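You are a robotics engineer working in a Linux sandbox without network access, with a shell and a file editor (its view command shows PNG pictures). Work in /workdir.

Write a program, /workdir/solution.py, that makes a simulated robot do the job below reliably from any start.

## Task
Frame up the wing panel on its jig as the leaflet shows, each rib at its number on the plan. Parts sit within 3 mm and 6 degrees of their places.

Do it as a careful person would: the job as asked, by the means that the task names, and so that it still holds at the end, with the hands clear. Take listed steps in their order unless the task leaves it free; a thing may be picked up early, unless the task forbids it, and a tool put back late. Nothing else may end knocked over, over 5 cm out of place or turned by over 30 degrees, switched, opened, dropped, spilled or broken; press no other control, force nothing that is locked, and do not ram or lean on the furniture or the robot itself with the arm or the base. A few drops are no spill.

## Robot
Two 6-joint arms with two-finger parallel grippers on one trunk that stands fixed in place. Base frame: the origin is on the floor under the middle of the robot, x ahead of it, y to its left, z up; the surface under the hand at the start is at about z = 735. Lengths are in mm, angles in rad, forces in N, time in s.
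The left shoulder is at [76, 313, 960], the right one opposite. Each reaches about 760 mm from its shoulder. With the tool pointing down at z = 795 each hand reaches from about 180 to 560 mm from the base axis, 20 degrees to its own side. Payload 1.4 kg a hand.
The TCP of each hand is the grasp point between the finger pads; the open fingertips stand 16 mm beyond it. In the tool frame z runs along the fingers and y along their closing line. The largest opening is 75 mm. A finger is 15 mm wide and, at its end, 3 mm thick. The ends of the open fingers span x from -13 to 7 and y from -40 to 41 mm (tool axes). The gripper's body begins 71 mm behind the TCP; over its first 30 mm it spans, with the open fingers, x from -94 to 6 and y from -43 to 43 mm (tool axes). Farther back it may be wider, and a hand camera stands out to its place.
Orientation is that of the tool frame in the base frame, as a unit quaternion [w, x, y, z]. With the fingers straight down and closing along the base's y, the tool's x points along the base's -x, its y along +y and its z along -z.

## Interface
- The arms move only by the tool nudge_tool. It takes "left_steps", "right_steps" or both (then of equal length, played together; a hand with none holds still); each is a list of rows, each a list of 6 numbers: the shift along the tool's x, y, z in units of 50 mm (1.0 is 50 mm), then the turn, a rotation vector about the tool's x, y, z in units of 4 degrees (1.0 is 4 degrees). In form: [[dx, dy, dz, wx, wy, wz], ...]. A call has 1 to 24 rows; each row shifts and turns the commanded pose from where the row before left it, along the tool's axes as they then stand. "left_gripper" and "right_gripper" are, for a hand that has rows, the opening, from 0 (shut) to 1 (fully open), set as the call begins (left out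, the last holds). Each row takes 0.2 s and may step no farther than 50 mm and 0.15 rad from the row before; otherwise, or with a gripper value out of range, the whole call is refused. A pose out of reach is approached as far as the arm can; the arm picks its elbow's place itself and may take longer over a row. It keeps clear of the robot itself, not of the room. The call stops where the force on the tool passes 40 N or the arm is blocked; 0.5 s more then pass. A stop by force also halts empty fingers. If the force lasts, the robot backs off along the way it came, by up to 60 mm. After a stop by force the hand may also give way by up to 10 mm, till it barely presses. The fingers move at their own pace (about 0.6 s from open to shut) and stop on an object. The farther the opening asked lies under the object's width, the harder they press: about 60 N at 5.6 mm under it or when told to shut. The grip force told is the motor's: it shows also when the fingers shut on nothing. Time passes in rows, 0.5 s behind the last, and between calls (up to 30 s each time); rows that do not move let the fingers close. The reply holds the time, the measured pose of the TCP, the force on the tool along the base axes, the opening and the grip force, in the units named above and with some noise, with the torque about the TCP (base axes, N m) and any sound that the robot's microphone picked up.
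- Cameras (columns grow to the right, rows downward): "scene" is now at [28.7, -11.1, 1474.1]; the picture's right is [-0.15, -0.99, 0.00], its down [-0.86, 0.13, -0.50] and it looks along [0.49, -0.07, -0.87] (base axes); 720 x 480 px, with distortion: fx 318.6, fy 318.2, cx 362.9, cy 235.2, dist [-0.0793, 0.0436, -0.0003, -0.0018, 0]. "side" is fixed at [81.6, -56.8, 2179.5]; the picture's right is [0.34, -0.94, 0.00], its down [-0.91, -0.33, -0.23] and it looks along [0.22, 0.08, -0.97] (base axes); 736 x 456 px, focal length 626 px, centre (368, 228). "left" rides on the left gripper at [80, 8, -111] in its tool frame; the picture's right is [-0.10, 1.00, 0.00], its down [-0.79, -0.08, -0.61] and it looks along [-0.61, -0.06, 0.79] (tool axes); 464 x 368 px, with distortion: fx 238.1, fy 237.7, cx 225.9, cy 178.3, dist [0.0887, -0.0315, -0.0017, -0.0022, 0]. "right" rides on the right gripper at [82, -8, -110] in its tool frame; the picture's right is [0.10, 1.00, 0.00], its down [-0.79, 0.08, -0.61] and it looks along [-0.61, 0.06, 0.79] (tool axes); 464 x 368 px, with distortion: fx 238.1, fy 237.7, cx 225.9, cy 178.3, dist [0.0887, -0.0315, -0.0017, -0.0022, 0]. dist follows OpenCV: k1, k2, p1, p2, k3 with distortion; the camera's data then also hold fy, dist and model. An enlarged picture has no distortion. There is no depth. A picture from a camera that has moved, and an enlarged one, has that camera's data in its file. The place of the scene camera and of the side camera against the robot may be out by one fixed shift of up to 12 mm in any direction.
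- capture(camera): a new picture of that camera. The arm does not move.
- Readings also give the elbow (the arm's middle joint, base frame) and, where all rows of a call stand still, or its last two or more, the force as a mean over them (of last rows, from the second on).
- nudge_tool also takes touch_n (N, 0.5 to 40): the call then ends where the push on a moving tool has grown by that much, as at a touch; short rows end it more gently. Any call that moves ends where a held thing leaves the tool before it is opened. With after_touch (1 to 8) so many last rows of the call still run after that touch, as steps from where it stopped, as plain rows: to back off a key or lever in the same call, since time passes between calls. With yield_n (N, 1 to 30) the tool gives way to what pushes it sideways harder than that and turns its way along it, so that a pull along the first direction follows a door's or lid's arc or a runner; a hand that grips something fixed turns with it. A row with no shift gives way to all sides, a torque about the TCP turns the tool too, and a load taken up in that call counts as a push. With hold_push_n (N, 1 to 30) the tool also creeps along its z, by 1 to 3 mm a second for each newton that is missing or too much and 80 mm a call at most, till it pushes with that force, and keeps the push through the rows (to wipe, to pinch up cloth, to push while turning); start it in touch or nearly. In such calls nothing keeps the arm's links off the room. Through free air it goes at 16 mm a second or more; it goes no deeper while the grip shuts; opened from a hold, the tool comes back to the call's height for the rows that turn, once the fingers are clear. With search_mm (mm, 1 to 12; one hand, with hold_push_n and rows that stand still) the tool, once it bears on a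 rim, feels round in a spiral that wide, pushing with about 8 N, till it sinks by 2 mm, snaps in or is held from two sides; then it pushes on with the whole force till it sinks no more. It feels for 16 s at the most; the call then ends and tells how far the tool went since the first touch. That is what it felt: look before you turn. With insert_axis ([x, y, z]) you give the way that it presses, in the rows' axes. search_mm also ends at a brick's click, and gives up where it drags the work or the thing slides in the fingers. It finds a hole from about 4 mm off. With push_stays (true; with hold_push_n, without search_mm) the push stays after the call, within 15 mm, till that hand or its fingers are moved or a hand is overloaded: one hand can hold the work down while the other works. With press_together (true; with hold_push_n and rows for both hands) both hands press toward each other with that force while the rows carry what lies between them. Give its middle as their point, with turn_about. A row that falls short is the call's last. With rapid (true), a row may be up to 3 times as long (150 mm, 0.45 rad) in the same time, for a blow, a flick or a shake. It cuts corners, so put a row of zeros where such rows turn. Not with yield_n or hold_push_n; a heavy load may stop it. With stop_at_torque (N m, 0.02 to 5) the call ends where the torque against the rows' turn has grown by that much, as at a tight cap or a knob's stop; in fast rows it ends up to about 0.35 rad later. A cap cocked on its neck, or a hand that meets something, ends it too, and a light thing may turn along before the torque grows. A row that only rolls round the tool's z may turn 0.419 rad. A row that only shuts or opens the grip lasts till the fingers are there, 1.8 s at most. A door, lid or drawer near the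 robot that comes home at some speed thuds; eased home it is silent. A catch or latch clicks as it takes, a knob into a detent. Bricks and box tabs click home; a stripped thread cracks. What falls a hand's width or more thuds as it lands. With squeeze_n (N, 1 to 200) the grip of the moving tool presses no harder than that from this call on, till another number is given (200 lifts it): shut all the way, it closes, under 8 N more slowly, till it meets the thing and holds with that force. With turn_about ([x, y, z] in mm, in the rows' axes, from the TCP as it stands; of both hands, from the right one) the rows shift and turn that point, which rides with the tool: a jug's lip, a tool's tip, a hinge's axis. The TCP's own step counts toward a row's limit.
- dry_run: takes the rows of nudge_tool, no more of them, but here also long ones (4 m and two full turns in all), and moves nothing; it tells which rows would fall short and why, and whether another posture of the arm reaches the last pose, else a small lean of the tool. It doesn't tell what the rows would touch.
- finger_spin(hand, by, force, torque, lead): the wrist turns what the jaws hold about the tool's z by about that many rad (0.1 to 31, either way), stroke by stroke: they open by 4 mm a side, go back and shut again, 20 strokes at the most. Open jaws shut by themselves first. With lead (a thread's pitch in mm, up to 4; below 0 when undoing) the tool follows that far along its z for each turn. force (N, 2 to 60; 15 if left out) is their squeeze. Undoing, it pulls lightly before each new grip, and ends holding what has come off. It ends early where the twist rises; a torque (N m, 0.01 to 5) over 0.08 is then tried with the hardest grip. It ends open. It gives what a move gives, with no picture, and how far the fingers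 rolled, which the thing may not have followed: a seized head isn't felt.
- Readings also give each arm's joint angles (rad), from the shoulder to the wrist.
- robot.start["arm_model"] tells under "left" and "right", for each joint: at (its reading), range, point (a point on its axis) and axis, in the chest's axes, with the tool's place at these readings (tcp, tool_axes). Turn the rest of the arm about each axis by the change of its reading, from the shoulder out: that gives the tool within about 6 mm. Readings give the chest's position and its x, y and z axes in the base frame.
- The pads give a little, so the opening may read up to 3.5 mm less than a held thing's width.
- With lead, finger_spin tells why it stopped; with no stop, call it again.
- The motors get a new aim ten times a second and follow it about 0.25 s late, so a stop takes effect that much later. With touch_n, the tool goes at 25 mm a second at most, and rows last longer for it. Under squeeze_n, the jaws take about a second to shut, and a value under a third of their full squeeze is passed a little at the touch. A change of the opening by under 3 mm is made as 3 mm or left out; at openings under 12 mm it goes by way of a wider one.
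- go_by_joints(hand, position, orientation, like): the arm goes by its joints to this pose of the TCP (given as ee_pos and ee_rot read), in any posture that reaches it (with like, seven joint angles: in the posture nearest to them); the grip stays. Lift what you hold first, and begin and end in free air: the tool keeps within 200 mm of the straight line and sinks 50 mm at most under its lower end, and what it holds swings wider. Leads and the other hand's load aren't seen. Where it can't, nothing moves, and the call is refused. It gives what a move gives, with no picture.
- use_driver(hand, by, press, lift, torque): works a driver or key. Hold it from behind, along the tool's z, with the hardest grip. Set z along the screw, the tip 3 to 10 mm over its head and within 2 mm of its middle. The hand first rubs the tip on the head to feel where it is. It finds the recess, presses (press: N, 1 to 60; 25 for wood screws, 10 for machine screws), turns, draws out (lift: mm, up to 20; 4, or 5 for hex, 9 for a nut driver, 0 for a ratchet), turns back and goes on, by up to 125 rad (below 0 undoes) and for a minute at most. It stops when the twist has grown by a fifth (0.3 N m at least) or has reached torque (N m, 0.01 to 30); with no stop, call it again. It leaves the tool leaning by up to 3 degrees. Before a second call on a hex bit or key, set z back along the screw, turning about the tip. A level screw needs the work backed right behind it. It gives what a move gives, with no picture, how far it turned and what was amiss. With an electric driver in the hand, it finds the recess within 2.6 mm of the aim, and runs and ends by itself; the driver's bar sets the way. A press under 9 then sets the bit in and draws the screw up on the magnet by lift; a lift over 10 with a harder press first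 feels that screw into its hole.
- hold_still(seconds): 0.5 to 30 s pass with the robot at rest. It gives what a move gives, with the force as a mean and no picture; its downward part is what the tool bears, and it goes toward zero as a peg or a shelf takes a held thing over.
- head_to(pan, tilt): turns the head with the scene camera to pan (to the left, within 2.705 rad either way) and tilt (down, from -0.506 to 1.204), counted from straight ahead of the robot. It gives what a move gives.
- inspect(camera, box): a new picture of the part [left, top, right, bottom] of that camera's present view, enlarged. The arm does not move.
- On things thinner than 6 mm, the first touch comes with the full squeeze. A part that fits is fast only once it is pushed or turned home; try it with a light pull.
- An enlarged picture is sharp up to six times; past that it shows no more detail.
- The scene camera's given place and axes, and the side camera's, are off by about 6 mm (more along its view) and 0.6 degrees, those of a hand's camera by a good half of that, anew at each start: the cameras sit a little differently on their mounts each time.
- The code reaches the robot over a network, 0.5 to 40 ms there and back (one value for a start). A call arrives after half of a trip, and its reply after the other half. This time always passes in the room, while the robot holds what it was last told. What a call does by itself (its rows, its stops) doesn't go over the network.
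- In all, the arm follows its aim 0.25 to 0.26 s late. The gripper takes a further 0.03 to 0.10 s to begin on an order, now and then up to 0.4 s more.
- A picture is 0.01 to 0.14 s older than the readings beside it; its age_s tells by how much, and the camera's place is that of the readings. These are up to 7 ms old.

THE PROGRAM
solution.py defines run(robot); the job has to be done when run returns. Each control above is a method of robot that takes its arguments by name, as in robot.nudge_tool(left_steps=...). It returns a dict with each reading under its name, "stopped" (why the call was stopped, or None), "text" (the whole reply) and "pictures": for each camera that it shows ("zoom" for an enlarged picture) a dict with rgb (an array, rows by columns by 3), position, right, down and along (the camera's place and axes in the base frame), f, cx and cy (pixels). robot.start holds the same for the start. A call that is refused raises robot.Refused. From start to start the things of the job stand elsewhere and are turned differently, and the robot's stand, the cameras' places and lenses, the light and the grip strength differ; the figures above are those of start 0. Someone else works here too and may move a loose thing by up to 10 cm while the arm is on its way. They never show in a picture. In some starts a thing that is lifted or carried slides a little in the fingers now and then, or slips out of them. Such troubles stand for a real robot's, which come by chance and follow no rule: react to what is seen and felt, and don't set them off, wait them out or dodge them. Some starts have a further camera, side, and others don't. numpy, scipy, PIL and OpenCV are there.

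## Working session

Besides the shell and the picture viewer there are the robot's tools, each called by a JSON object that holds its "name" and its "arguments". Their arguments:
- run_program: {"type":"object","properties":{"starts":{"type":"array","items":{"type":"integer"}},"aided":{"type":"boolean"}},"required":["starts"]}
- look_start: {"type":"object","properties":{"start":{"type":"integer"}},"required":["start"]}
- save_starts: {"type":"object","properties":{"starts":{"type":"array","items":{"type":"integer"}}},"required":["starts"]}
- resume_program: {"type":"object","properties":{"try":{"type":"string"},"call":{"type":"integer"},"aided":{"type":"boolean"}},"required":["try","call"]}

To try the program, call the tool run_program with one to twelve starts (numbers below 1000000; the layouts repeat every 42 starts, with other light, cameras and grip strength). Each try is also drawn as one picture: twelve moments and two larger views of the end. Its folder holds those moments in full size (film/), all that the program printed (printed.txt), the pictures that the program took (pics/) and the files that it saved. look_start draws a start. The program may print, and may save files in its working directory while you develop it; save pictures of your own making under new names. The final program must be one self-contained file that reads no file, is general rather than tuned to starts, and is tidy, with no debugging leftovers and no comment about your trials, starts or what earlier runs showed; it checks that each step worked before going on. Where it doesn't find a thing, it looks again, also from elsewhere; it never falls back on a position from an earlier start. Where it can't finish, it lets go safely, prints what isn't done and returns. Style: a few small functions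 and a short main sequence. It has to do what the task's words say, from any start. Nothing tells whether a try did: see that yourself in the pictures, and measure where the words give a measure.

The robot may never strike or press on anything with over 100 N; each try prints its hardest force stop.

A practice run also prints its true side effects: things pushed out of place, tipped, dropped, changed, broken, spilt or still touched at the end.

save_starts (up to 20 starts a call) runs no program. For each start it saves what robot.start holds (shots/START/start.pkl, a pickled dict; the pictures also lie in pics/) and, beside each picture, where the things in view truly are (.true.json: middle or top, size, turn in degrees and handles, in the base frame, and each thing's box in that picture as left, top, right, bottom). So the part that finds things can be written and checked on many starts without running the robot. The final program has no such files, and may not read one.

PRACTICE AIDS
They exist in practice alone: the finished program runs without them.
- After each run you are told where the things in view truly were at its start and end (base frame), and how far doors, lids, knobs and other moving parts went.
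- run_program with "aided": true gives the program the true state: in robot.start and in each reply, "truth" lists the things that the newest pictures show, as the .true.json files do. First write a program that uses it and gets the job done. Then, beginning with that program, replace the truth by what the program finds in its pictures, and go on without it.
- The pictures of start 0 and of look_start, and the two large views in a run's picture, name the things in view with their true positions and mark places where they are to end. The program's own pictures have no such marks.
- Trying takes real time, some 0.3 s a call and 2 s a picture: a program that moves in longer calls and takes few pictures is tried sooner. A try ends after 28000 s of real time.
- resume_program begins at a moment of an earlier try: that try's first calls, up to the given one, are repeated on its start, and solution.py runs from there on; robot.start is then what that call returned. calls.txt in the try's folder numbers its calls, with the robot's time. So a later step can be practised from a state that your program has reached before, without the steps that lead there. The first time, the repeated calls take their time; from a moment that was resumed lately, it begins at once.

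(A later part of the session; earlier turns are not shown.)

```bash
cd /workdir; cat src/d_arm.py src/e_bench.py
```

```text
from c_vision import *
# ---------------------------------------------------------------- the arms

JOINTS = [0, 1, 3, 4, 5, 6]
FRICTION = np.array([6, 18, 12, 11, 12, 9]) * 1e-3   # how far each joint trails its command
JIG_TOP, FULL_OPENING = 763.0, 75.0
FINGERTIPS = np.array([1.5, 0, 16])
TRAVEL_Z = 85.0
DOWN = frame(turn=np.pi * Y)


class Trouble(Exception):
    """A step did not work."""


def tool_pose(position, yaw=0.0, pitch=0.0, roll=0.0):
    """Fingers down, the camera behind them when facing yaw; with pitch they point ahead, with roll to the right."""
    return frame(position, yaw * DEG * Z) @ frame(turn=-roll * DEG * X) @ frame(turn=-pitch * DEG * Y) @ DOWN


class Arm:
    """One arm. Poses are true ones in the jig's frame; q is what the joints read."""

    def __init__(self, robot, side):
        self.robot, self.side, self.sign = robot, side, 1 if side == "left" else -1
        model, chest = robot.start["arm_model"][side], np.array(robot.start["chest position"])
        self.at, self.range = (np.array(model[k])[JOINTS] for k in ("at", "range"))
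        self.range[2, 0] = 0.55    # a straighter elbow swings the tool about and makes friction read as force
        self.points, self.axes = np.array(model["point"])[JOINTS] + chest, unit(np.array(model["axis"])[JOINTS])
        self.home = from_axes(model["tcp"] + chest, model["tool_axes"])
        self.base, self.errors, self.local = np.eye(4), np.zeros(12), np.eye(4)
        self.mate, self.held, self.grip = None, None, np.eye(4)
        self.way, self.ahead, self.runs = np.ones(6), FRICTION, 0
        self.read(robot.start)
        self.aim = self.q
        self.command = self.chain(self.q)[0]
        self.mount = inv(self.command) @ camera_pose(robot.start["pictures"][side])

    def read(self, reply):
        """Takes the joint readings, sharpened by the reading of the tool's pose."""
        told = frame(reply[self.side + "_ee_pos"], Rotation.from_quat(np.roll(reply[self.side + "_ee_rot"], -1)).as_rotvec())
        q, weight = np.array(reply[self.side + "_joint angles"])[JOINTS], np.repeat((0.01, 1), 3)
        pose, points, axes = self.chain(q)
        slope = np.c_[np.cross(axes, pose[:3, 3] - points), axes] * weight
        self.q = q + np.linalg.solve(slope @ slope.T + np.eye(6), slope @ (gap(pose, told) * weight))
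        self.told, self.width, self.reply = told, reply[self.side + "_width"], reply

    def take_in(self, reply):
        self.read(reply)
        self.mate.read(reply)

    def within_range(self, q, margin):
        return np.clip(q, self.range[:, 0] + margin, self.range[:, 1] - margin)

    def chain(self, q):
        """The tool's pose as the robot reckons it, and the points and axes of the joints."""
        pose, points, axes = np.eye(4), np.zeros((6, 3)), np.zeros((6, 3))
        for j in range(6):
            points[j], axes[j] = carry(pose, self.points[j]), pose[:3, :3] @ self.axes[j]
            link = frame(turn=self.axes[j] * (q[j] - self.at[j]))
            link[:3, 3] = self.points[j] - link[:3, :3] @ self.points[j]
            pose = pose @ link
        return pose @ self.home, points, axes

    def true_angles(self, q, errors):
        """Each joint has an offset, and the shoulder and elbow sag with the arm's reach."""
        sag = np.array([0, np.sin(q[1]), np.sin(q[1] + q[2] - 0.24), 0, 0, 0])
        return q + errors[:6] + errors[6:] * sag

    def pose(self, q=None):
        return self.local @ self.base @ self.chain(self.true_angles(self.q if q is None else q, self.errors))[0]

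    def solve(self, goal, q, margin=0.04):
        """Joint readings for a pose, starting from q, and how far they miss it (mm)."""
        weight = np.array([1, 1, 1, 150, 150, 150])
        goal = inv(self.local @ self.base) @ goal
        last = np.inf
        for _ in range(60):
            pose, points, axes = self.chain(self.true_angles(q, self.errors))
            miss = gap(pose, goal) * weight
            if norm(miss) < 0.01 or abs(last - norm(miss)) < 0.003 * norm(miss):
                break
            last = norm(miss)
            slope = np.c_[np.cross(axes, pose[:3, 3] - points), axes].T * weight[:, None]
            step = np.linalg.solve(slope.T @ slope + np.eye(6) * 5 * last, slope.T @ miss)
            q = self.within_range(q + step / max(1, 2 * np.abs(step).max()), margin)
        return q, norm(miss)

    def reach(self, goal):
        """Joint readings for a pose, or None where it is out of reach."""
        x, y, _ = carry(inv(self.base), goal[:3, 3]) - self.points[0]
        if norm(carry(inv(self.base) @ goal, (-44, 0, -240))[:2] - self.points[0, :2]) > 590:
            return None
        roll = self.yaw(goal) - np.arctan2(y, x)
        guess = np.array([-self.sign * np.arctan2(y, x), 0.8, 1.4, 0.9, 1.57, self.sign * np.clip(roll, -2, 2)])
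        q, miss = self.solve(goal, guess, margin=0.1)
        return q if miss < 0.2 else None

    def yaw(self, pose):
        """The turn of the tool about the vertical, on the branch that the wrist can reach."""
        turn = (pose @ DOWN)[:2, :2]
        x, y, _ = carry(inv(self.base), pose[:3, 3]) - self.points[0]
        outward = np.arctan2(y, x)
        return outward + (np.arctan2(turn[1, 0] - turn[0, 1], np.trace(turn)) - outward + np.pi) % (2 * np.pi) - np.pi

    def send(self, path, opening=None, **options):
        """Commands these joint angles, row by row. Raises Trouble when the arm was stopped."""
        poses = []
        for q in self.within_range(path, 0.005):
            before = poses[-1] if poses else self.command
            step = gap(before, self.chain(q)[0])
            count = int(max(norm(step[:3]) / 42, norm(step[3:]) / 0.13)) + 1
            poses += [self.chain(self.aim + (q - self.aim) * (k + 1) / count)[0] for k in range(count)]
            self.aim = q
        if opening is not None:
            options[self.side + "_gripper"] = float(np.clip(opening / FULL_OPENING, 0, 1))
        for first in range(0, len(poses), 24):
            rows = []
            for pose in poses[first:first + 24]:
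                rows.append((twist(inv(self.command) @ pose) / ([50] * 3 + [4 * DEG] * 3)).tolist())
                self.command = pose
            self.take_in(self.robot.nudge_tool(**{self.side + "_steps": rows}, **options))
            why = self.reply["stopped"] or "out of reach" in self.reply["text"] and "fell short"
            if why:
                note('SHORT', [line for line in self.reply['text'].split('\n') if 'reach' in line or 'stop' in line].__repr__())  #DEV
                self.restart()
                self.mate.restart()
                raise Trouble(f"the {self.side} arm {why}")

    def restart(self):
        """After a move that was cut short, makes the place where the arm stands its command."""
        here = {key: self.reply[f"{self.side}_{name}"]
                for key, name in (("position", "ee_pos"), ("orientation", "ee_rot"), ("like", "joint angles"))}
        self.aim, self.command, self.runs = self.q, self.told, 0
        with suppress(self.robot.Refused):
            self.take_in(self.robot.go_by_joints(hand=self.side, **here))

    def line(self, start, goal, q, step=30.0):
        """Joint readings along the straight way between two poses."""
        ends = []
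        for pose in (start, goal):
            yaw = self.yaw(pose)
            ends.append(np.r_[twist(pose @ DOWN @ frame(turn=-yaw * Z)), yaw])
        change = ends[1] - ends[0]
        count, path = int(max(norm(change[:3]) / step, norm(change[3:]) / 0.11)) + 1, []
        for k in range(count):
            at = ends[0] + change * (k + 1) / count
            q = self.solve(frame(at[:3], at[3:6]) @ frame(turn=at[6] * Z) @ DOWN, q)[0]
            path.append(q)
        return path

    def lead(self, path):
        """Commands that make the joints follow a path in spite of their friction."""
        commands, before, ahead = [], self.q, self.aim - self.q
        for q in path:
            ahead = np.clip(ahead + 8 * (q - before), -FRICTION, FRICTION)
            commands.append(q + ahead)
            before = q
        return commands

    def go(self, *goals, step=30.0, opening=None):
        """Moves in straight lines through the poses."""
        path, start = [self.q], self.pose()
        if norm(gap(start, goals[-1])[:3]) > 60:
            self.runs = 0
        for goal in goals:
            path += self.line(start, goal, path[-1], step)
            start = goal
        commands = self.lead(path[1:])
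        self.send(commands + commands[-1:] * 2, opening)

    def travel(self, goal, opening=None):
        """Goes up, across and down to a pose."""
        start = self.pose()
        height = max(TRAVEL_Z, min(start[2, 3], goal[2, 3]))
        self.go(*(frame(max(height - p[2, 3], 0) * Z) @ p for p in (start, goal)), goal, opening=opening)

    def park(self, out=460.0, up=240.0):
        """Goes aside, clear of the mat."""
        self.travel(self.base @ tool_pose((250, self.sign * out, JIG_TOP + up), self.sign * 20))
        self.local = np.eye(4)

    def settle(self, goal, tolerance=np.inf):
        """Comes to a nearby pose with a slow run-up from above, so that every joint stops on a known side of its play.

        The joints stick and slip, so it tries again till the fingertips, or the foot of what they hold, are close enough.
        """
        q, miss = self.solve(goal, self.q)
        if miss > 1:
            raise Trouble(f"the {self.side} arm cannot reach that pose")
        way = np.ones(6)
        way[1:4] = np.sign(self.solve(frame(-2 * Z) @ goal, q)[0] - q + 1e-9)[1:4]
        if not self.runs or (way != self.way).any():
            self.way, self.ahead, self.runs = way, way * FRICTION, 0
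        points, weight = (carry(self.grip, self.held.foot), (1, 1, 0.3)) if self.held else ([FINGERTIPS], (0.7, 0.7, 1))
        for attempt in range(16):
            self.send([q + self.ahead - 3.6 * way * FRICTION * left for left in np.r_[1, 1, np.linspace(1, 0, 7), 0]])
            self.runs += 1
            self.ahead = np.clip(self.ahead + max(0.8 / self.runs, 0.25) * (q - self.q), -3 * FRICTION, 3 * FRICTION)
            error = norm((carry(self.pose(), points) - carry(goal, points)) * weight, axis=1).max()
            if error < tolerance * (1 + attempt / 16):
                break
        note('      settle', attempt + 1, error, deg(gap(goal, self.pose())))  #DEV
        if error > 3 * tolerance + 4:
            raise Trouble(f"the {self.side} arm does not come to its pose")

    def lower(self, start, depth, **options):
        """Goes straight down from the pose it has settled at."""
        ahead = self.aim - self.q
        path = self.line(start, frame(-depth * Z) @ start, self.q, step=2.5)
        self.send([q + ahead for q in path + path[-1:]], **options)
        note('      lower', deg(gap(frame(-depth * Z) @ start, self.pose())), self.reply[self.side + '_contact_force'])  #DEV

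    def lift(self, height):
        self.go(frame(height * Z) @ self.pose(), step=5)

    def fingers(self, opening, squeeze=200):
        self.send([self.aim] * (4 if squeeze == 200 else 8), opening, squeeze_n=squeeze)

    def holds(self):
        """Whether the part that it took is still between the fingers."""
        return self.held is not None and 0.7 * self.held.width - 1.5 < self.width < 1.2 * self.held.width + 6

    def let_go(self):
        self.fingers(self.held.opening)
        self.held = None
        self.lift(25)

    def look(self, points=None):
        """A view of these points from the hand's camera."""
        return View(enlarged(self.robot, self.side, self.pose() @ self.mount, points), self.pose() @ self.mount)

    def find_fingertips(self, background):
        """Corrects the camera's place on the hand by where it sees the open fingertips."""
        tips = fingertip_shape(self.width)
        view = self.look(padded(carry(self.pose(), tips.corners), 12))
        fit = Fit([view], [(tips, self.pose())], background, self.pose(), [4, 3, 4, 0.05, 0.05, 0.05])
        note('fingertips', fit.support, twist(inv(self.pose()) @ fit.move @ self.pose()), fit=fit)  #DEV
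        if fit.support < 0.5:
            raise Trouble(f"the {self.side} fingertips are not seen")
        self.mount = inv(fit.move @ self.pose()) @ view.pose

    def calibrate(self, sightings, base, mount):
        """Fits the joints' errors, the base's place and the camera's turn to (q, camera pose) pairs."""
        self.local = np.eye(4)
        spread = np.r_[[0.06] * 6, [0.02] * 6, 8, 8, 4, 0.002, 0.002, 0.015, 0.008, 0.008, 0.008]

        def adopt(state):
            x = state * spread
            turn = frame(FINGERTIPS, x[18:]) @ frame(-FINGERTIPS)
            self.errors, self.base, self.mount = x[:12], frame(x[12:15], x[15:18]) @ base, turn @ mount
            misses = [gap(self.pose(q) @ self.mount, seen) * (1, 1, 1, 200, 200, 200) for q, seen in sightings]
            return np.r_[np.ravel(misses), state]

        left = adopt(least_squares(adopt, np.zeros(len(spread)), loss="soft_l1", f_scale=2.0).x)
        if len(sightings) > 5: note('calibrated', self.errors * 1000, left[-9:], '\n', left[:-21].reshape(-1, 6))  #DEV


from d_arm import *
# ---------------------------------------------------------------- the kit and the bench

CALIBRATION_POSES = [((-20, 100, 130), 0, 0, 0), ((-20, 120, 60), -70, 15, 0), ((0, 150, 60), 10, 25, 0),
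                     ((-50, 40, 70), -20, 0, 15), ((10, 10, 60), -45, 25, -15), ((-40, 150, 70), 40, -10, 0),
                     ((-60, 60, 50), -100, 10, 0)]


class Part:
    """A part that is long along its own x and is taken by its two sides.

    place: where it belongs. grasp: where the fingertips go, in its own frame. entry: how far above its place
    it first meets something. opening: of the fingers around it. floor: how low the fingertips may go at its place.
    lanes: where on the plan a long part can wait. pose: where it was last seen. home: where it was first taken from.
    """

    def __init__(self, name, shape, place, grasp, entry, opening=24.0, floor=0.0, lanes=()):
        self.name, self.shape, self.place, self.grasp = name, shape, place, np.array(grasp, float)
        self.entry, self.opening, self.floor, self.lanes = entry, opening, floor, lanes
        self.pose, self.home, self.done = None, None, False
        low, high = shape.corners.min(0), shape.corners.max(0)
        (self.length, self.width, self.height), self.middle = high - low, (low + high) / 2
        self.foot = shape.corners[shape.corners[:, 2] < 0.1]
        self.long, self.reversible, self.wedge = self.length > 300, name == "top spar", name == "trailing edge"

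    def shortfall(self, tool, width):
        """How far above this pose the tool has to stay to keep its fingertips off what lies under this part."""
        floor = self.floor if over_jig(tool) else MAT_Z
        return max(floor - carry(tool, fingertip_shape(width).corners)[:, 2].min(), 0)
< truncated lines 289-293 >
...[:, :2]).max(), np.abs(error[:, 2]).max()

    def stretch(self, pose, start, end):
        """Its corners, with the ends cut off at these places along it."""
        return carry(pose, np.clip(self.shape.corners, (start, -np.inf, -np.inf), (end, np.inf, np.inf)))


def kit():
    """The parts in the leaflet's order."""
    def spanwise(x, y, yaw, z=0.0, slope=0.0):
        return frame((x, y, z), yaw * DEG * Z) @ frame(turn=slope * Y)

    return [
        Part("leading edge", strip_shape(192.2, 4.5, 0.049, (9.3, 17.45), (6.7, 12.6)),
             spanwise(leading(6) - 4.5, 5.8, -87.18), (0, 0, 3), 12.4, 37),
        Part("trailing edge", strip_shape(193.06, 10.94, -0.105, (7.15, 2), (7.15, 2)),
             spanwise(trailing(6) + 10.95, 5.3, -96.03), (0, 0, -2), 7, 35, lanes=[spanwise(68, -35, -85)]),
        Part("spar web", web_shape(), spanwise(SPAR_X, 9.9, -90), (-14, 0, 4), 12.4, lanes=[spanwise(-6.5, 7, -90)]),
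        *(Part(f"rib W{k + 1}", rib_shape(k), frame((SPAR_X, station(k), 0)), (14, 0, rib_height(k) - 9), web_height(station(k)))
          for k in range(9)),
        Part("top spar", Shape().plate(box(-3, 3, 0, 6, 0.75), 0, -186, 186, SPRUCE),
             spanwise(SPAR_X, 11.7, -90, web_height(11.7), 0.0202), (-21, 0, 0.5), 6, 26),
        Part("tip block", tip_shape(), frame((-17.93, -173.05, 0)), (0, -23.5, 7.5), 17.5, FULL_OPENING, floor=17)]


def over_jig(pose):
    return (np.abs(pose[:2, 3]) < (107, 235)).all()


def greenness(view):
    toned = tones(cv2.blur(view.rgb, (3, 3)))
    return ((toned[..., 2] > 0.22) & (toned[..., 2] + toned[..., 1] > 0.05)).astype(np.uint8)


def mat_outline(view):
    """The outline in the picture of the largest green surface."""
    green = cv2.morphologyEx(greenness(view), cv2.MORPH_OPEN, np.ones((3, 3), np.uint8))
    joined = cv2.morphologyEx(green, cv2.MORPH_CLOSE, np.ones((15, 15), np.uint8))
    hulls = [cv2.convexHull(c)[:, 0] for c in cv2.findContours(joined, cv2.RETR_EXTERNAL, cv2.CHAIN_APPROX_SIMPLE)[0]]
    if not hulls or max(map(cv2.contourArea, hulls)) < 0.05 * green.size:
        raise Trouble("the green mat is not in view")
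    return max(hulls, key=cv2.contourArea)


def mat_mask(view):
    return cv2.erode(cv2.fillPoly(np.zeros(view.size[::-1], np.uint8), [mat_outline(view)], 1), np.ones((3, 3), np.uint8))


def mat_shape(view):
    outline = cv2.approxPolyDP(mat_outline(view), 2, True)[:, 0]
    return Shape().plate(view.on_plane(outline, MAT_Z)[:, :2], 2, MAT_Z - 2, MAT_Z - 0.5, MAT)


def patches(view, known):
    """Outlines of the bright things that lie on the mat and are none of the known ones, the largest first."""
    mat = mat_mask(view) > cv2.dilate((render(view, known) >= 0).astype(np.uint8), np.ones((3, 3), np.uint8))
    toned = tones(view.rgb)
    light, warm, green = np.moveaxis(toned - np.median(toned[mat & (toned[..., 2] > 0.22)], 0), -1, 0)
    bright = mat & (green < -0.22) & (warm + np.maximum(light, 0) > 0.56)
    outlines = cv2.findContours(bright.astype(np.uint8), cv2.RETR_EXTERNAL, cv2.CHAIN_APPROX_NONE)[0]
    return sorted((o[:, 0].astype(np.float32) for o in outlines if len(o) > 50), key=cv2.contourArea, reverse=True)


def lie(view, outline, height):
    """The length of an outline on the plane at this height, and its two poses there."""
    middle, sides, turn = cv2.minAreaRect(view.on_plane(outline, height)[:, :2].astype(np.float32))
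    turn += 90 * (sides[1] > sides[0])
    return max(sides), [frame((*middle, height), (turn + flip) * DEG * Z) for flip in (0, 180)]


class Bench:
    """What is known of the jig, the parts and the two arms, in the jig's frame."""

    def __init__(self, robot):
        self.robot, self.jig, self.parts = robot, jig_shape(), kit()
        self.arms = left, right = Arm(robot, "left"), Arm(robot, "right")
        left.mate, right.mate = right, left
        self.eye = left.base = right.base = frame(-JIG_TOP * Z)    # eye: what corrects the head camera's told pose
        self.head, self.mat, self.known = np.eye(4), None, False

    def built(self):
        """The jig and the parts that are in place."""
        return [(self.jig, np.eye(4))] + [(p.shape, p.pose) for p in self.parts if p.done]

    def around(self, but=None):
        """The mat and the loose parts."""
        return [(self.mat, np.eye(4))] + self.loose(but)

    def loose(self, but=None):
        return [(p.shape, p.pose) for p in self.parts if not p.done and p.pose is not None and p is not but]

    def hands(self):
        return [(hand_shape(arm.width), arm.pose()) for arm in self.arms]

    def head_view(self, points=None):
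        picture = enlarged(self.robot, "scene", self.eye @ self.head, points)
        self.head = camera_pose(picture)
        view = View(picture, self.eye @ self.head)
        view.hands = self.hands()
        return view

    def survey(self):
        """Finds the jig and the loose parts with the head's camera."""
        for arm in self.arms:
            arm.park()
        whole = self.head_view()
        view = self.head_view(padded(whole.on_plane(mat_outline(whole), MAT_Z), 20))
        self.mat = mat_shape(view)
        self.find_jig(view)
        view.pose = self.eye @ self.head
        self.mat = mat_shape(view)
        low, high = self.mat.corners.min(0), self.mat.corners.max(0)
        tiles = [self.head_view(padded(low + (high - low) * (x, y, 1), 130))
                 for x in (0.25, 0.8) for y in (0.125, 0.375, 0.625, 0.875)]
        self.confirm_parts(tiles)
        self.find_parts(view, tiles)

    def find_jig(self, overview):
        """Moves the frame of all that is known to where the jig now stands."""
        outlines = patches(overview, [])
        if not outlines:
            raise Trouble("nothing is seen on the mat")
        view = self.head_view(padded(overview.on_plane(outlines[0], 0), 15))
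        view.hands = []
        spread = [6, 6, 0.01, 0.01, 0.01, 1.5] if self.known else [6, 6, 12, 1, 1, 1.5]
        guesses = [pose @ frame(turn=np.pi / 2 * Z) for pose in lie(overview, outlines[0], 0)[1]] + [np.eye(4)] * self.known
        fits = [track([view], moved(guess, self.built()), [(self.mat, frame(-30 * Z))], guess, spread, 0.2) for guess in guesses]
        fit, guess = max(zip(fits, guesses), key=lambda pair: pair[0].support)
        note('jig', [f.support for f in fits], twist(fit.move @ guess), fit=fit)  #DEV
        if fit.support < 0.4:
            raise Trouble("the jig is not found")
        change = inv(fit.move @ guess)
        level = frame(turn=np.arctan2(change[1, 0], change[0, 0]) * Z)
        level[:3, 3] = carry(change, view.pose[:3, 3]) - carry(level, view.pose[:3, 3])
        self.eye, self.known = change @ self.eye, True
        for arm in self.arms:
            arm.base = level @ arm.base
        for part in self.parts:
            part.home = part.home if part.home is None else level @ part.home

    def confirm_parts(self, views):
        """Keeps the loose parts that lie about where they were last seen or where they belong, and forgets the others."""
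        for part in self.parts:
            if not part.done and part.pose is not None:
                others, poses = self.built() + self.around(part), (part.pose, part.place)
                fits = [Fit(views, [(part.shape, pose)], others, pose @ frame(part.middle), [3, 3, 2, 2, 1, 1]) for pose in poses]
                fit, pose = max(zip(fits, poses), key=lambda pair: pair[0].support)
                note('confirm', part.name, [f.support for f in fits], deg(twist(fit.move @ pose)), fit=fit)  #DEV
                part.pose = fit.move @ pose if fit.support > (0.55 if over_jig(pose) else 0.75) else None

    def find_parts(self, overview, views):
        """Tries each missing part on each outline of about its length, and pairs them off by how well they fit."""
        wanted, outlines = [p for p in self.parts if p.pose is None], patches(overview, self.built() + self.loose())
        support, poses, others = np.zeros((len(wanted), len(outlines))), {}, self.built() + self.around()
        for (i, part), (j, outline) in itertools.product(enumerate(wanted), enumerate(outlines)):
            for rest in (MAT_Z, RAIL_Z)[:1 + part.long]:
                length, guesses = lie(overview, outline, rest + part.height / 2)
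                guesses = [guess for guess in guesses if not part.reversible or guess[:3, 0] @ part.place[:3, 0] > 0]
                for guess in guesses if -9 < length - part.length < 18 else []:
                    pose = guess @ frame(-part.middle)
                    fit = Fit(views, [(part.shape, pose)], others, guess, [4, 4, 0.7, 0.2, 0.2, 400 / part.length])
                    if fit.support > support[i, j]:
                        support[i, j], poses[i, j] = fit.support, fit.move @ pose
        note('parts\n', support)  #DEV
        for i, j in zip(*linear_sum_assignment(-support)):
            if support[i, j] > 0.45:
                wanted[i].pose = poses[i, j]
                note(wanted[i].name, support[i, j], deg(twist(poses[i, j])))  #DEV

    def stands(self, part):
        """Poses on free mat for a short part, with room for the fingers; those between the arms come first."""
        for arm in self.arms:
            if not arm.held:
                arm.park()
        view = self.head_view(self.mat.corners)
        low, high = self.mat.corners.min(0) - 10, self.mat.corners.max(0) + 10
        spots = np.dstack(np.mgrid[low[0]:high[0]:2, low[1]:high[1]:2, MAT_Z:MAT_Z + 1][..., 0])
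        green, mat = (cv2.remap(mask, view.project(spots).astype(np.float32), None, cv2.INTER_NEAREST)
                      for mask in (greenness(view), mat_mask(view)))
        free, inside = (2 * cv2.distanceTransform(mask, cv2.DIST_L2, 5) for mask in (green | (1 - cv2.erode(mat, None)), mat))
        spare = np.minimum(free - part.opening / 2 - 4, inside - part.width / 2 - 10)
        spare = cv2.erode(spare, np.ones((1, int(part.length - part.width) // 2)))
        between = carry(self.arms[0].base, (300, 0, JIG_TOP))
        cost = np.where(spare > 0, norm(spots - between, axis=2) - 25 * np.minimum(spare, 8), np.inf)
        while cost.min() < np.inf:
            spot = spots[np.unravel_index(cost.argmin(), cost.shape)]
            cost[norm(spots - spot, axis=2) < 50] = np.inf
            for yaw in (90, -90):
                yield frame(spot, yaw * DEG * Z) @ frame(-part.middle * (1, 1, 0))

    def hand_view(self, arm, points, things, others, shift, turn):
        """A hand's view of these points. It and that hand's pose are corrected by things whose places are known."""
        view = arm.look(points)
        view.hands = self.hands()
        fit = track([view], things, others, view.pose, [shift] * 3 + [turn] * 3, 0.55)
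        note('   register', fit.support, fit.count, deg(twist(inv(view.pose) @ inv(fit.move) @ view.pose)), fit=fit)  #DEV
        seen, reckoned = inv(fit.move) @ view.pose, inv(arm.local) @ view.pose
        if fit.support < 0.4 or norm(gap(reckoned, seen)[:3]) > 7 * shift:
            raise Trouble(f"the {arm.side} hand does not see what it should")
        view.pose, arm.local = seen, seen @ inv(reckoned)
        view.hands = self.hands()
        return view

    def calibrate(self, arm):
        """Learns where the fingertips and the hand's camera truly are, from views of the jig."""
        sightings, base, background = [], arm.base, [(self.mat, np.eye(4))]
        for (x, y, z), yaw, pitch, roll in CALIBRATION_POSES:
            goal = tool_pose((x, arm.sign * y, z), arm.sign * yaw, pitch, arm.sign * roll)
            if arm.reach(goal) is None:
                continue
            arm.go(goal, opening=FULL_OPENING)
            arm.settle(goal)
            if not sightings:
                arm.find_fingertips(self.built() + background)
                mount = arm.mount
            view = self.hand_view(arm, None, self.built(), background, *((12, 3) if len(sightings) < 2 else (4, 1)))
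            sightings.append((arm.q, view.pose))
            arm.calibrate(sightings, base, mount)
        arm.park()

    def bearings(self, arm):
        """A hand's whole view, corrected by the jig and the loose parts."""
        held = [(arm.held.shape, arm.pose() @ arm.grip)] if arm.held else []
        return self.hand_view(arm, None, self.built() + self.loose(arm.held), [(self.mat, np.eye(4))] + held, 3, 0.6)

    def locate(self, part, arm):
        """Measures a loose part from the hand above it."""
        view = self.bearings(arm)
        pivot = part.pose @ frame(part.grasp)
        fit = track([view], [(part.shape, part.pose)], self.built() + self.around(part), pivot, [2, 2, 0.3, 0.2, 0.1, 1])
        note('  locate', fit.support, fit.count, deg(twist(inv(pivot) @ fit.move @ pivot)), 'doubt', deg(fit.doubt), fit=fit)  #DEV
        if fit.support < 0.6:
            raise Trouble(f"the {part.name} is not where it was")
        part.pose = fit.move @ part.pose

    def close_up(self, hand, part, pose, start, end):
        """A hand's view of a stretch of a part and of its place."""
        points = padded(np.r_[part.stretch(pose, start, end), part.stretch(part.place, start, end)], 20)
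        return self.hand_view(hand, points, self.built(), self.around(part) + [(part.shape, pose)], 2.5, 0.5)

    def sight(self, part, arm, viewpoints, spread, enough=0.6):
        """Measures a part over the jig from the hand that brought it, and from the other one at its viewpoints."""
        def expected():
            return arm.pose() @ arm.grip if arm.held else part.pose

        helper = arm.mate
        tips, camera = carry(inv(expected()), [arm.pose()[:3, 3], (arm.pose() @ arm.mount)[:3, 3]])[:, 0]
        views = [self.close_up(arm, part, expected(), *sorted((tips, camera)))]
        pose = expected()
        for viewpoint in sorted(viewpoints, key=lambda viewpoint: norm(viewpoint - helper.pose())):
            if norm(viewpoint - helper.pose()) > 15:
                with suppress(Trouble):
                    helper.travel(viewpoint, opening=FULL_OPENING)
            along = np.clip(carry(inv(pose), viewpoint[:3, 3])[0], -130, 130) if part.long else part.middle[0]
            views.append(self.close_up(helper, part, pose, along - 80, along + 80))
            views[-1].pose = pose @ inv(expected()) @ views[-1].pose    # the holding arm creeps meanwhile
        pivot = pose @ frame((tips, *part.middle[1:]))
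        fit = track(views, [(part.shape, pose)], self.built() + self.around(part), pivot, spread, enough)
        note('  sight', part.name, fit.support, fit.count, 'moved', deg(twist(inv(pivot) @ fit.move @ pivot)), 'doubt', deg(fit.doubt), fit=fit)  #DEV
        if fit.support < 0.47:
            raise Trouble(f"the {part.name} is not where it should be")
        part.pose = fit.move @ pose
        if arm.held:
            arm.grip = arm.grip @ inv(pose) @ part.pose
        note('  at', deg(gap(part.place, part.pose)), truth=True)  #DEV
```

```bash
cd /workdir; cat src/f_job.py
```

```text
from e_bench import *
# ---------------------------------------------------------------- planning a move

RELAY_COST = 55


def grips(part, rough):
    """Ways to hold a part, as its pose in the tool's frame, each with a cost that grows with the tool's lean.

    Rough ones are only good for fetching it.
    """
    shifts, skews, pitches, rolls = (0,), (0,), (5, 15, 25, 33), (0,)
    if part.wedge and rough:
        shifts, rolls = (0, 90, -90, 150, -150), range(-21, 22, 3)
    elif part.long:
        shifts, rolls = (0, 45, -45, 90, -90), (0, 3, -3) if part.wedge else range(-36, 37, 3)
    elif part.width < 10:
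        rolls = range(-20, 21, 5)
    if rough and not part.long:
        skews, pitches = (0, 20, -20, 30, -30, 40, -40) if part.width > 10 else (0,), pitches + (42,)
    for shift, skew, yaw, pitch, roll in itertools.product(shifts, skews, (0, 180), pitches, rolls):
        tips = part.grasp + shift * X - (0.7 * part.width * abs(np.sin(roll * DEG)) + 3 * bool(skew)) * Z
        yield (abs(shift) / 4 + abs(skew) + (pitch - 5) / 2 + (9 if part.wedge else 3) * abs(roll),
               inv(tool_pose(tips, yaw + skew, pitch, roll) @ frame(-FINGERTIPS)))


def askew(part, grip):
    """Whether the fingers lean so much that they hold the wedge by its corners only."""
    return part.wedge and abs(grip[1, 2]) > np.sin(4.5 * DEG)


def gripped(part, grip):
    """The grip once the fingers have shut: they centre a part and square it."""
    pivot = carry(grip, (carry(inv(grip), FINGERTIPS)[0], *part.middle[1:]))
    turn = np.cross(grip[:3, 1], Y * np.sign(grip[1, 1]))
    turn = unit(turn) * np.arcsin(norm(turn)) * (not askew(part, grip))
    return frame(pivot * (1, 0, 1), turn) @ frame(-pivot) @ grip


def effort(arm, tool):
    """The cost of a tool pose: a stretched arm is less exact, and one that reaches across nears the trunk and the other arm."""
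    x, y, _ = carry(inv(arm.base), tool[:3, 3]) - arm.points[0]
    across, camera_inside = -arm.sign * y, -arm.sign * tool[1, 0] > 0.5
    return (0.7 * max(np.hypot(x, y) - 480, 0) + 0.1 * max(across - 313, 0)
            + 3 * max(np.arctan2(across, x) / DEG - 62, 0) + 10 * camera_inside)


def can_hold(bench, arm, grip, pose):
    """Whether the arm reaches a part at this pose with some room to spare, also for its camera, and can lift it."""
    tool = pose @ inv(grip)
    outward = unit((tool[:3, 3] - carry(arm.base, arm.points[0])) * (1, 1, 0))
    if any(arm.reach(frame(9 * outward + up * Z) @ tool) is None for up in (30, 0)):
        return False
    edges = np.concatenate([carry(at, shape.edges[:, :3]) for shape, at in bench.built() + bench.loose()])
    return norm(edges - (tool @ arm.mount)[:3, 3], axis=1).min() > 29


def viewpoint(helper, taken, points, yaws, backs):
    """A pose from which the free hand's camera sees one of these points, well clear of the room taken by the other hand."""
    hand = hand_shape(FULL_OPENING).corners
    for point, back, pitch, yaw in itertools.product(points, backs, (25, 32), yaws):
        goal = tool_pose((*point[:2], 70), -helper.sign * yaw)
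        goal = tool_pose(carry(goal, back * X), -helper.sign * yaw, pitch)
        apart = (helper.sign * carry(goal, hand)[:, 1]).min() - (helper.sign * taken[:, 1]).max()
        if apart > 35 and helper.reach(goal) is not None:
            return [goal]
    return []


def viewpoints(helper, part, grip):
    """Where the free hand looks at a part's place from: its side, and for a long one also its end."""
    taken = carry(part.place @ inv(grip), hand_shape(part.opening).corners)
    if not part.long:
        return viewpoint(helper, taken, [carry(part.place, part.grasp)], (80, 60), range(150, 331, 20))
    points = [carry(part.place, -helper.sign * out * X) for out in (160, 190, 220, 250)]
    return viewpoint(helper, taken, points, (15, 35), (40, 70, 100)) + viewpoint(helper, taken, points, (90, 75, 60), (40, 70))


def best_move(bench, part, start, goal, limit, whim):
    """The cheapest (cost, arm, grip) under a limit that takes a part from one pose to another.

    The cost is infinite if there is none. Whim blurs the costs, so that a new try goes another way.
    """
    final = goal is part.place
    moves = [(lean + 0.3 * effort(arm, start @ inv(grip)) + (1 if final else 0.3) * effort(arm, goal @ inv(grip))
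              + whim * RANDOM.random(), arm, grip) for lean, grip in grips(part, not final) for arm in bench.arms]
    for cost, arm, grip in sorted((move for move in moves if move[0] < limit), key=lambda move: move[0]):
        shut = gripped(part, grip)
        if can_hold(bench, arm, grip, start) and can_hold(bench, arm, shut, goal):
            if not final or len(viewpoints(arm.mate, part, shut)) > part.long:
                return cost, arm, grip
    return np.inf, None, None


def plan(bench, part, whim):
    """The arm, grip and goal of a part's next move: to its place, or to a stand from where it can be taken there."""
    best = *best_move(bench, part, part.pose, part.place, np.inf, whim), part.place
    if best[0] > RELAY_COST + 10:
        for count, stand in zip(range(40), part.lanes if part.long else bench.stands(part)):
            if count > 20 and best[1] is not None:
                break
            onward = RELAY_COST + best_move(bench, part, stand, part.place, best[0] - RELAY_COST, 0)[0]
            cost, arm, grip = best_move(bench, part, part.pose, stand, best[0] - onward, whim) if onward < best[0] else (np.inf,) * 3
            if cost + onward < best[0]:
                best = cost + onward, arm, grip, stand
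    if best[1] is None:
        raise Trouble(f"the {part.name} is out of reach")
    note('plan', part.name, best[0], best[1].side, deg(twist(inv(best[2]) @ DOWN)), deg(twist(best[3])))  #DEV
    return best[1:]


# ---------------------------------------------------------------- picking and placing


def pick(bench, part, arm, grip):
    """Looks at a part from just above it, takes it and lifts it."""
    def above(height):
        tool = part.pose @ inv(grip)
        return frame((height + max(part.shortfall(tool, part.opening) - 0.7, 0)) * Z) @ tool

    clear = part.height - part.grasp[2] + 12
    arm.travel(above(clear), opening=part.opening)
    arm.settle(above(clear))
    bench.locate(part, arm)
    arm.settle(above(clear), 3)
    arm.settle(above(0), 1.1)
    part.home = part.pose if part.home is None else part.home
    arm.held, arm.grip = part, gripped(part, inv(arm.pose()) @ part.pose)
    squeeze = 10 if askew(part, grip) else 200
    try:
        arm.fingers(0, squeeze)
    except Trouble:    # one finger may touch first, and hard enough to stop the arm
        arm.fingers(0, squeeze)
    note('  closed', arm.width, arm.reply[arm.side + '_finger_force'], deg(twist(inv(grip) @ inv(arm.pose()) @ part.pose)))  #DEV
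    if not arm.holds():
        raise Trouble(f"the {part.name} is not between the fingers")
    arm.grip = gripped(part, inv(arm.pose()) @ part.pose)
    arm.lift(25)
    arm.local = np.eye(4)


def set_down(bench, part, arm, stand):
    """Stands a held part somewhere else than in its place."""
    tool = stand @ inv(arm.grip)
    hover = frame((8 + part.shortfall(tool, part.opening)) * Z) @ tool
    arm.travel(frame(15 * Z) @ hover)
    with suppress(Trouble):
        bench.bearings(arm)
    arm.settle(hover, tolerance=3)
    arm.lower(hover, 10)
    part.pose = stand
    arm.let_go()


def insert(bench, part, arm, posts, first):
    """Lines a held part up just above its place and lowers it. Returns the drop that the fingers leave it."""
    def above(height):
        return frame(height * Z) @ part.place @ inv(arm.grip)

    hover = max(part.entry + 2.5, part.shortfall(above(0), arm.width) + 1.5)
    if first:
        arm.travel(above(hover + 16))
    arm.settle(above(hover + (12 if first else 4)), 2.5)
    bench.sight(part, arm, posts, *(([3, 1, 3, 6 if part.long else 2, 2, 1], 1) if first else ([1, 1, 1, 2, 1, 0.5],)))
    drop = part.shortfall(above(0), arm.width)
    hover = max(part.entry + 2.5, drop + 1.5)
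    arm.settle(above(hover), 0.6)
    arm.lower(above(hover), hover - drop + (4 if drop < 3 else 1))
    bench.sight(part, arm, posts, [1.5, 1, 2, 1.5, 1.5, 0.5])
    aside, height = part.off(part.pose, frame(drop * Z) @ part.place)
    note('  down off', aside, height, 'rest', drop)  #DEV
    if aside > (1.3 if drop > 5 else 2.5) or height > 3.5:
        raise Trouble(f"the {part.name} has not gone in")
    return drop


def place(bench, part, arm):
    """Puts a held part in its place, lets go once it is down, and checks how it sits."""
    posts = viewpoints(arm.mate, part, arm.grip) or [arm.mate.pose()]
    for tries_left in range(4, -1, -1):
        try:
            drop = insert(bench, part, arm, posts, first=not over_jig(arm.pose()) or tries_left % 4 == 0)
            break
        except Trouble as trouble:
            note('  RETRY', trouble)  #DEV
            if not tries_left or not arm.holds():
                raise
            arm.lift(part.entry + 3)
    arm.let_go()
    bench.sight(part, arm, posts, [1, 1, 1 + drop, 1.5, 1, 0.5])
    part.done = max(part.off(part.pose, part.place)) < 2.5
    note('PLACED', part.name, part.done, *part.off(part.pose, part.place))  #DEV


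def move(bench, part, whim):
    """Takes a part to its place, or to a stand on the way there."""
    if part.pose is None:
        raise Trouble(f"the {part.name} is not found")
    arm, grip, goal = plan(bench, part, whim)
    arm.mate.park(400, 130)
    arm.local = np.eye(4)
    pick(bench, part, arm, grip)
    if goal is part.place:
        place(bench, part, arm)
    else:
        set_down(bench, part, arm, goal)


def spare_stand(bench, part, arm):
    """Where a held part can wait: on the plan, on free mat, or else where it was taken from."""
    stands = part.lanes if part.long else itertools.islice(bench.stands(part), 30)
    return next((stand for stand in stands if can_hold(bench, arm, arm.grip, stand)), part.home)


def empty_hands(bench):
    """Puts down whatever a hand still holds after a step that did not work."""
    for arm in bench.arms:
        arm.restart()
        if arm.holds():
            arm.lift(25)
            set_down(bench, arm.held, arm, spare_stand(bench, arm.held, arm))
        elif arm.held:
            arm.let_go()


def build(bench, part):
    """Tries till a part is in its place; after any trouble it starts over with empty hands and a new look."""
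    troubles, unsure = 0, part.pose is None
    for _ in range(7):
        try:
            if unsure:
                empty_hands(bench)
                bench.survey()
            unsure = False
            move(bench, part, whim=6 * troubles)
        except (Trouble, bench.robot.Refused) as trouble:
            print(f"{part.name}: {trouble}")
            troubles, unsure = troubles + 1, True
        if part.done:
            return
    raise Trouble(f"the {part.name} is not in its place")


def prepare(bench):
    """Finds the things on the bench, if need be with the head turned otherwise, and calibrates the arms."""
    for pan in (0.0, 0.1, -0.1, 0.5, -0.5):
        try:
            bench.robot.head_to(pan=pan, tilt=1.05)
            bench.survey()
            for arm in bench.arms:
                bench.calibrate(arm)
            return
        except Trouble as trouble:
            print(trouble)
    raise Trouble("the bench is not as the leaflet shows")


def withdraw(bench):
    """Leaves both hands empty and clear of the work."""
    with suppress(Trouble, bench.robot.Refused):
        empty_hands(bench)
    for arm in bench.arms:
        with suppress(Trouble, bench.robot.Refused):
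            arm.park()


def run(robot):
    robot = spy(robot)  #DEV
    bench = Bench(robot)
    finish(bench, True)  #DEV
def finish(bench, fresh=False):  #DEV
    robot = bench.robot  #DEV
    try:
        if not fresh: raise StopIteration  #DEV
        prepare(bench)
        raise StopIteration  #DEV
    except StopIteration:  #DEV
      try:  #DEV
        for part in bench.parts:
            if part.done: continue  #DEV
            checkpoint(bench, part.name)  #DEV
            build(bench, part)
      except (Trouble, robot.Refused) as trouble: print(trouble)  #DEV
    except (Trouble, robot.Refused) as trouble:
        print(trouble)
    withdraw(bench)
    print("Not done:", ", ".join(part.name for part in bench.parts if not part.done) or "nothing")
```

```bash
cd /workdir/dev; cat t13.py; cat mk.sh; nproc; sed -n 28,40p ../src/e_bench.py
```

```text
# plans and viewpoints for all layouts
from vf import *
import devlog, whole, time
old,start=pickle.load(open('../runs/024_start0/dbg/leading_edge.pkl','rb'))
class R: pass
r=R(); r.start=start
bench=Bench(r)
for a,b in zip(bench.arms,old.arms): a.mount=b.mount
whole.note=lambda *a,**k:None
store=[p.pose for p in old.parts]; K=kit(); store[12]=store[12]@frame(turn=np.pi*Z)
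for jx,jy in [(393,-120),(393,-70),(393,80),(443,-120),(443,-70),(443,-20),(443,30),(493,-70),(493,-20),(493,30),(500,40),(500,-80)]:
    for a in bench.arms: a.base=frame((-jx,-jy,-763)); a.errors*=0; a.local=np.eye(4)
    out=[]; t=time.time(); bench.stands=lambda p:(frame((-135-5*(p.width>30),y,-16),yaw*DEG*Z)@frame(-p.middle*(1,1,0)) for y in ((-jy,50-jy,-50-jy,-250-jy,250-jy,-300-jy) if p.width<30 else (-285,-335,290)) for yaw in (90,-90))
    bench.parts=K=kit()
    for p,s in zip(K,store): p.pose=s
    for p,s in zip(K,store):
        p.pose=s; txt=''
        try:
            for k in range(3):
                arm,grip,goal=plan(bench,p,0)
                tp=twist(inv(grip)@DOWN); fd=inv(grip)[:3,2]
                txt+='%s%d/%d'%(arm.side[0],np.degrees(np.arcsin(abs(fd[0]))).round(),np.degrees(np.arctan2(abs(fd[1]),-fd[2])).round())
                if p.long: txt+='@%d%s'%(tp[0],'i' if -arm.sign*(goal@inv(grip))[1,0]>.5 else '')
                if goal is p.place: break
                p.pose=goal; txt+='>'
        except Trouble as e: txt+='!'+str(e)[-14:]
        out.append(txt); p.pose=p.place; p.done=True
    print(jx,jy,' '.join(out),'%.0fs'%(time.time()-t))
#!/bin/bash
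# makes solution.py one file from src/, with the log lines kept (dev) or dropped (final)
cd /workdir
python3 - "$@" <<'P'
import sys,glob,re
mode=sys.argv[1] if len(sys.argv)>1 else 'dev'
out=''
for f in sorted(glob.glob('src/[a-z]_*.py')):
    for l in open(f):
        if re.match(r'from [a-z]_\w+ import \*',l): continue
        if '#DEV' in l and mode=='final': continue
        out+=l
if mode!='final': out="import sys; sys.path.insert(0,'/workdir/dev')\n"+out
if mode=='resume': out+="\n\ndef run(robot):\n    finish(resume(robot,'/workdir/runs/%s/dbg/%s.pkl'))\n"%(sys.argv[2],sys.argv[3])
if mode=='extra': out+='\n\n'+open(sys.argv[2]).read()
if mode=='final': open('solution.py','w').write(out)
else:
    open('dev/whole.py','w').write(out)
    open('solution.py','w').write("import os; os.environ['DEVRUN']='1'\nimport sys; sys.path.insert(0,'/workdir/dev')\nimport shutil; shutil.copy('/workdir/dev/whole.py','whole_copy.txt')\nfrom whole import run\n# %d\n"%(hash(out)%100000))
P
2
        floor = self.floor if over_jig(tool) else MAT_Z
        return max(floor - carry(tool, fingertip_shape(width).corners)[:, 2].min(), 0)

    def off(self, pose, goal):
        """The largest distance of its foot from the goal: sideways, and in height."""
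        error = carry(pose, self.foot) - carry(goal, self.foot)
        return np.abs(error[:, :2]).max(), np.abs(error[:, 2]).max()

    def stretch(self, pose, start, end):
        """Its corners, with the ends cut off at these places along it."""
        return carry(pose, np.clip(self.shape.corners, (start, -np.inf, -np.inf), (end, np.inf, np.inf)))
```

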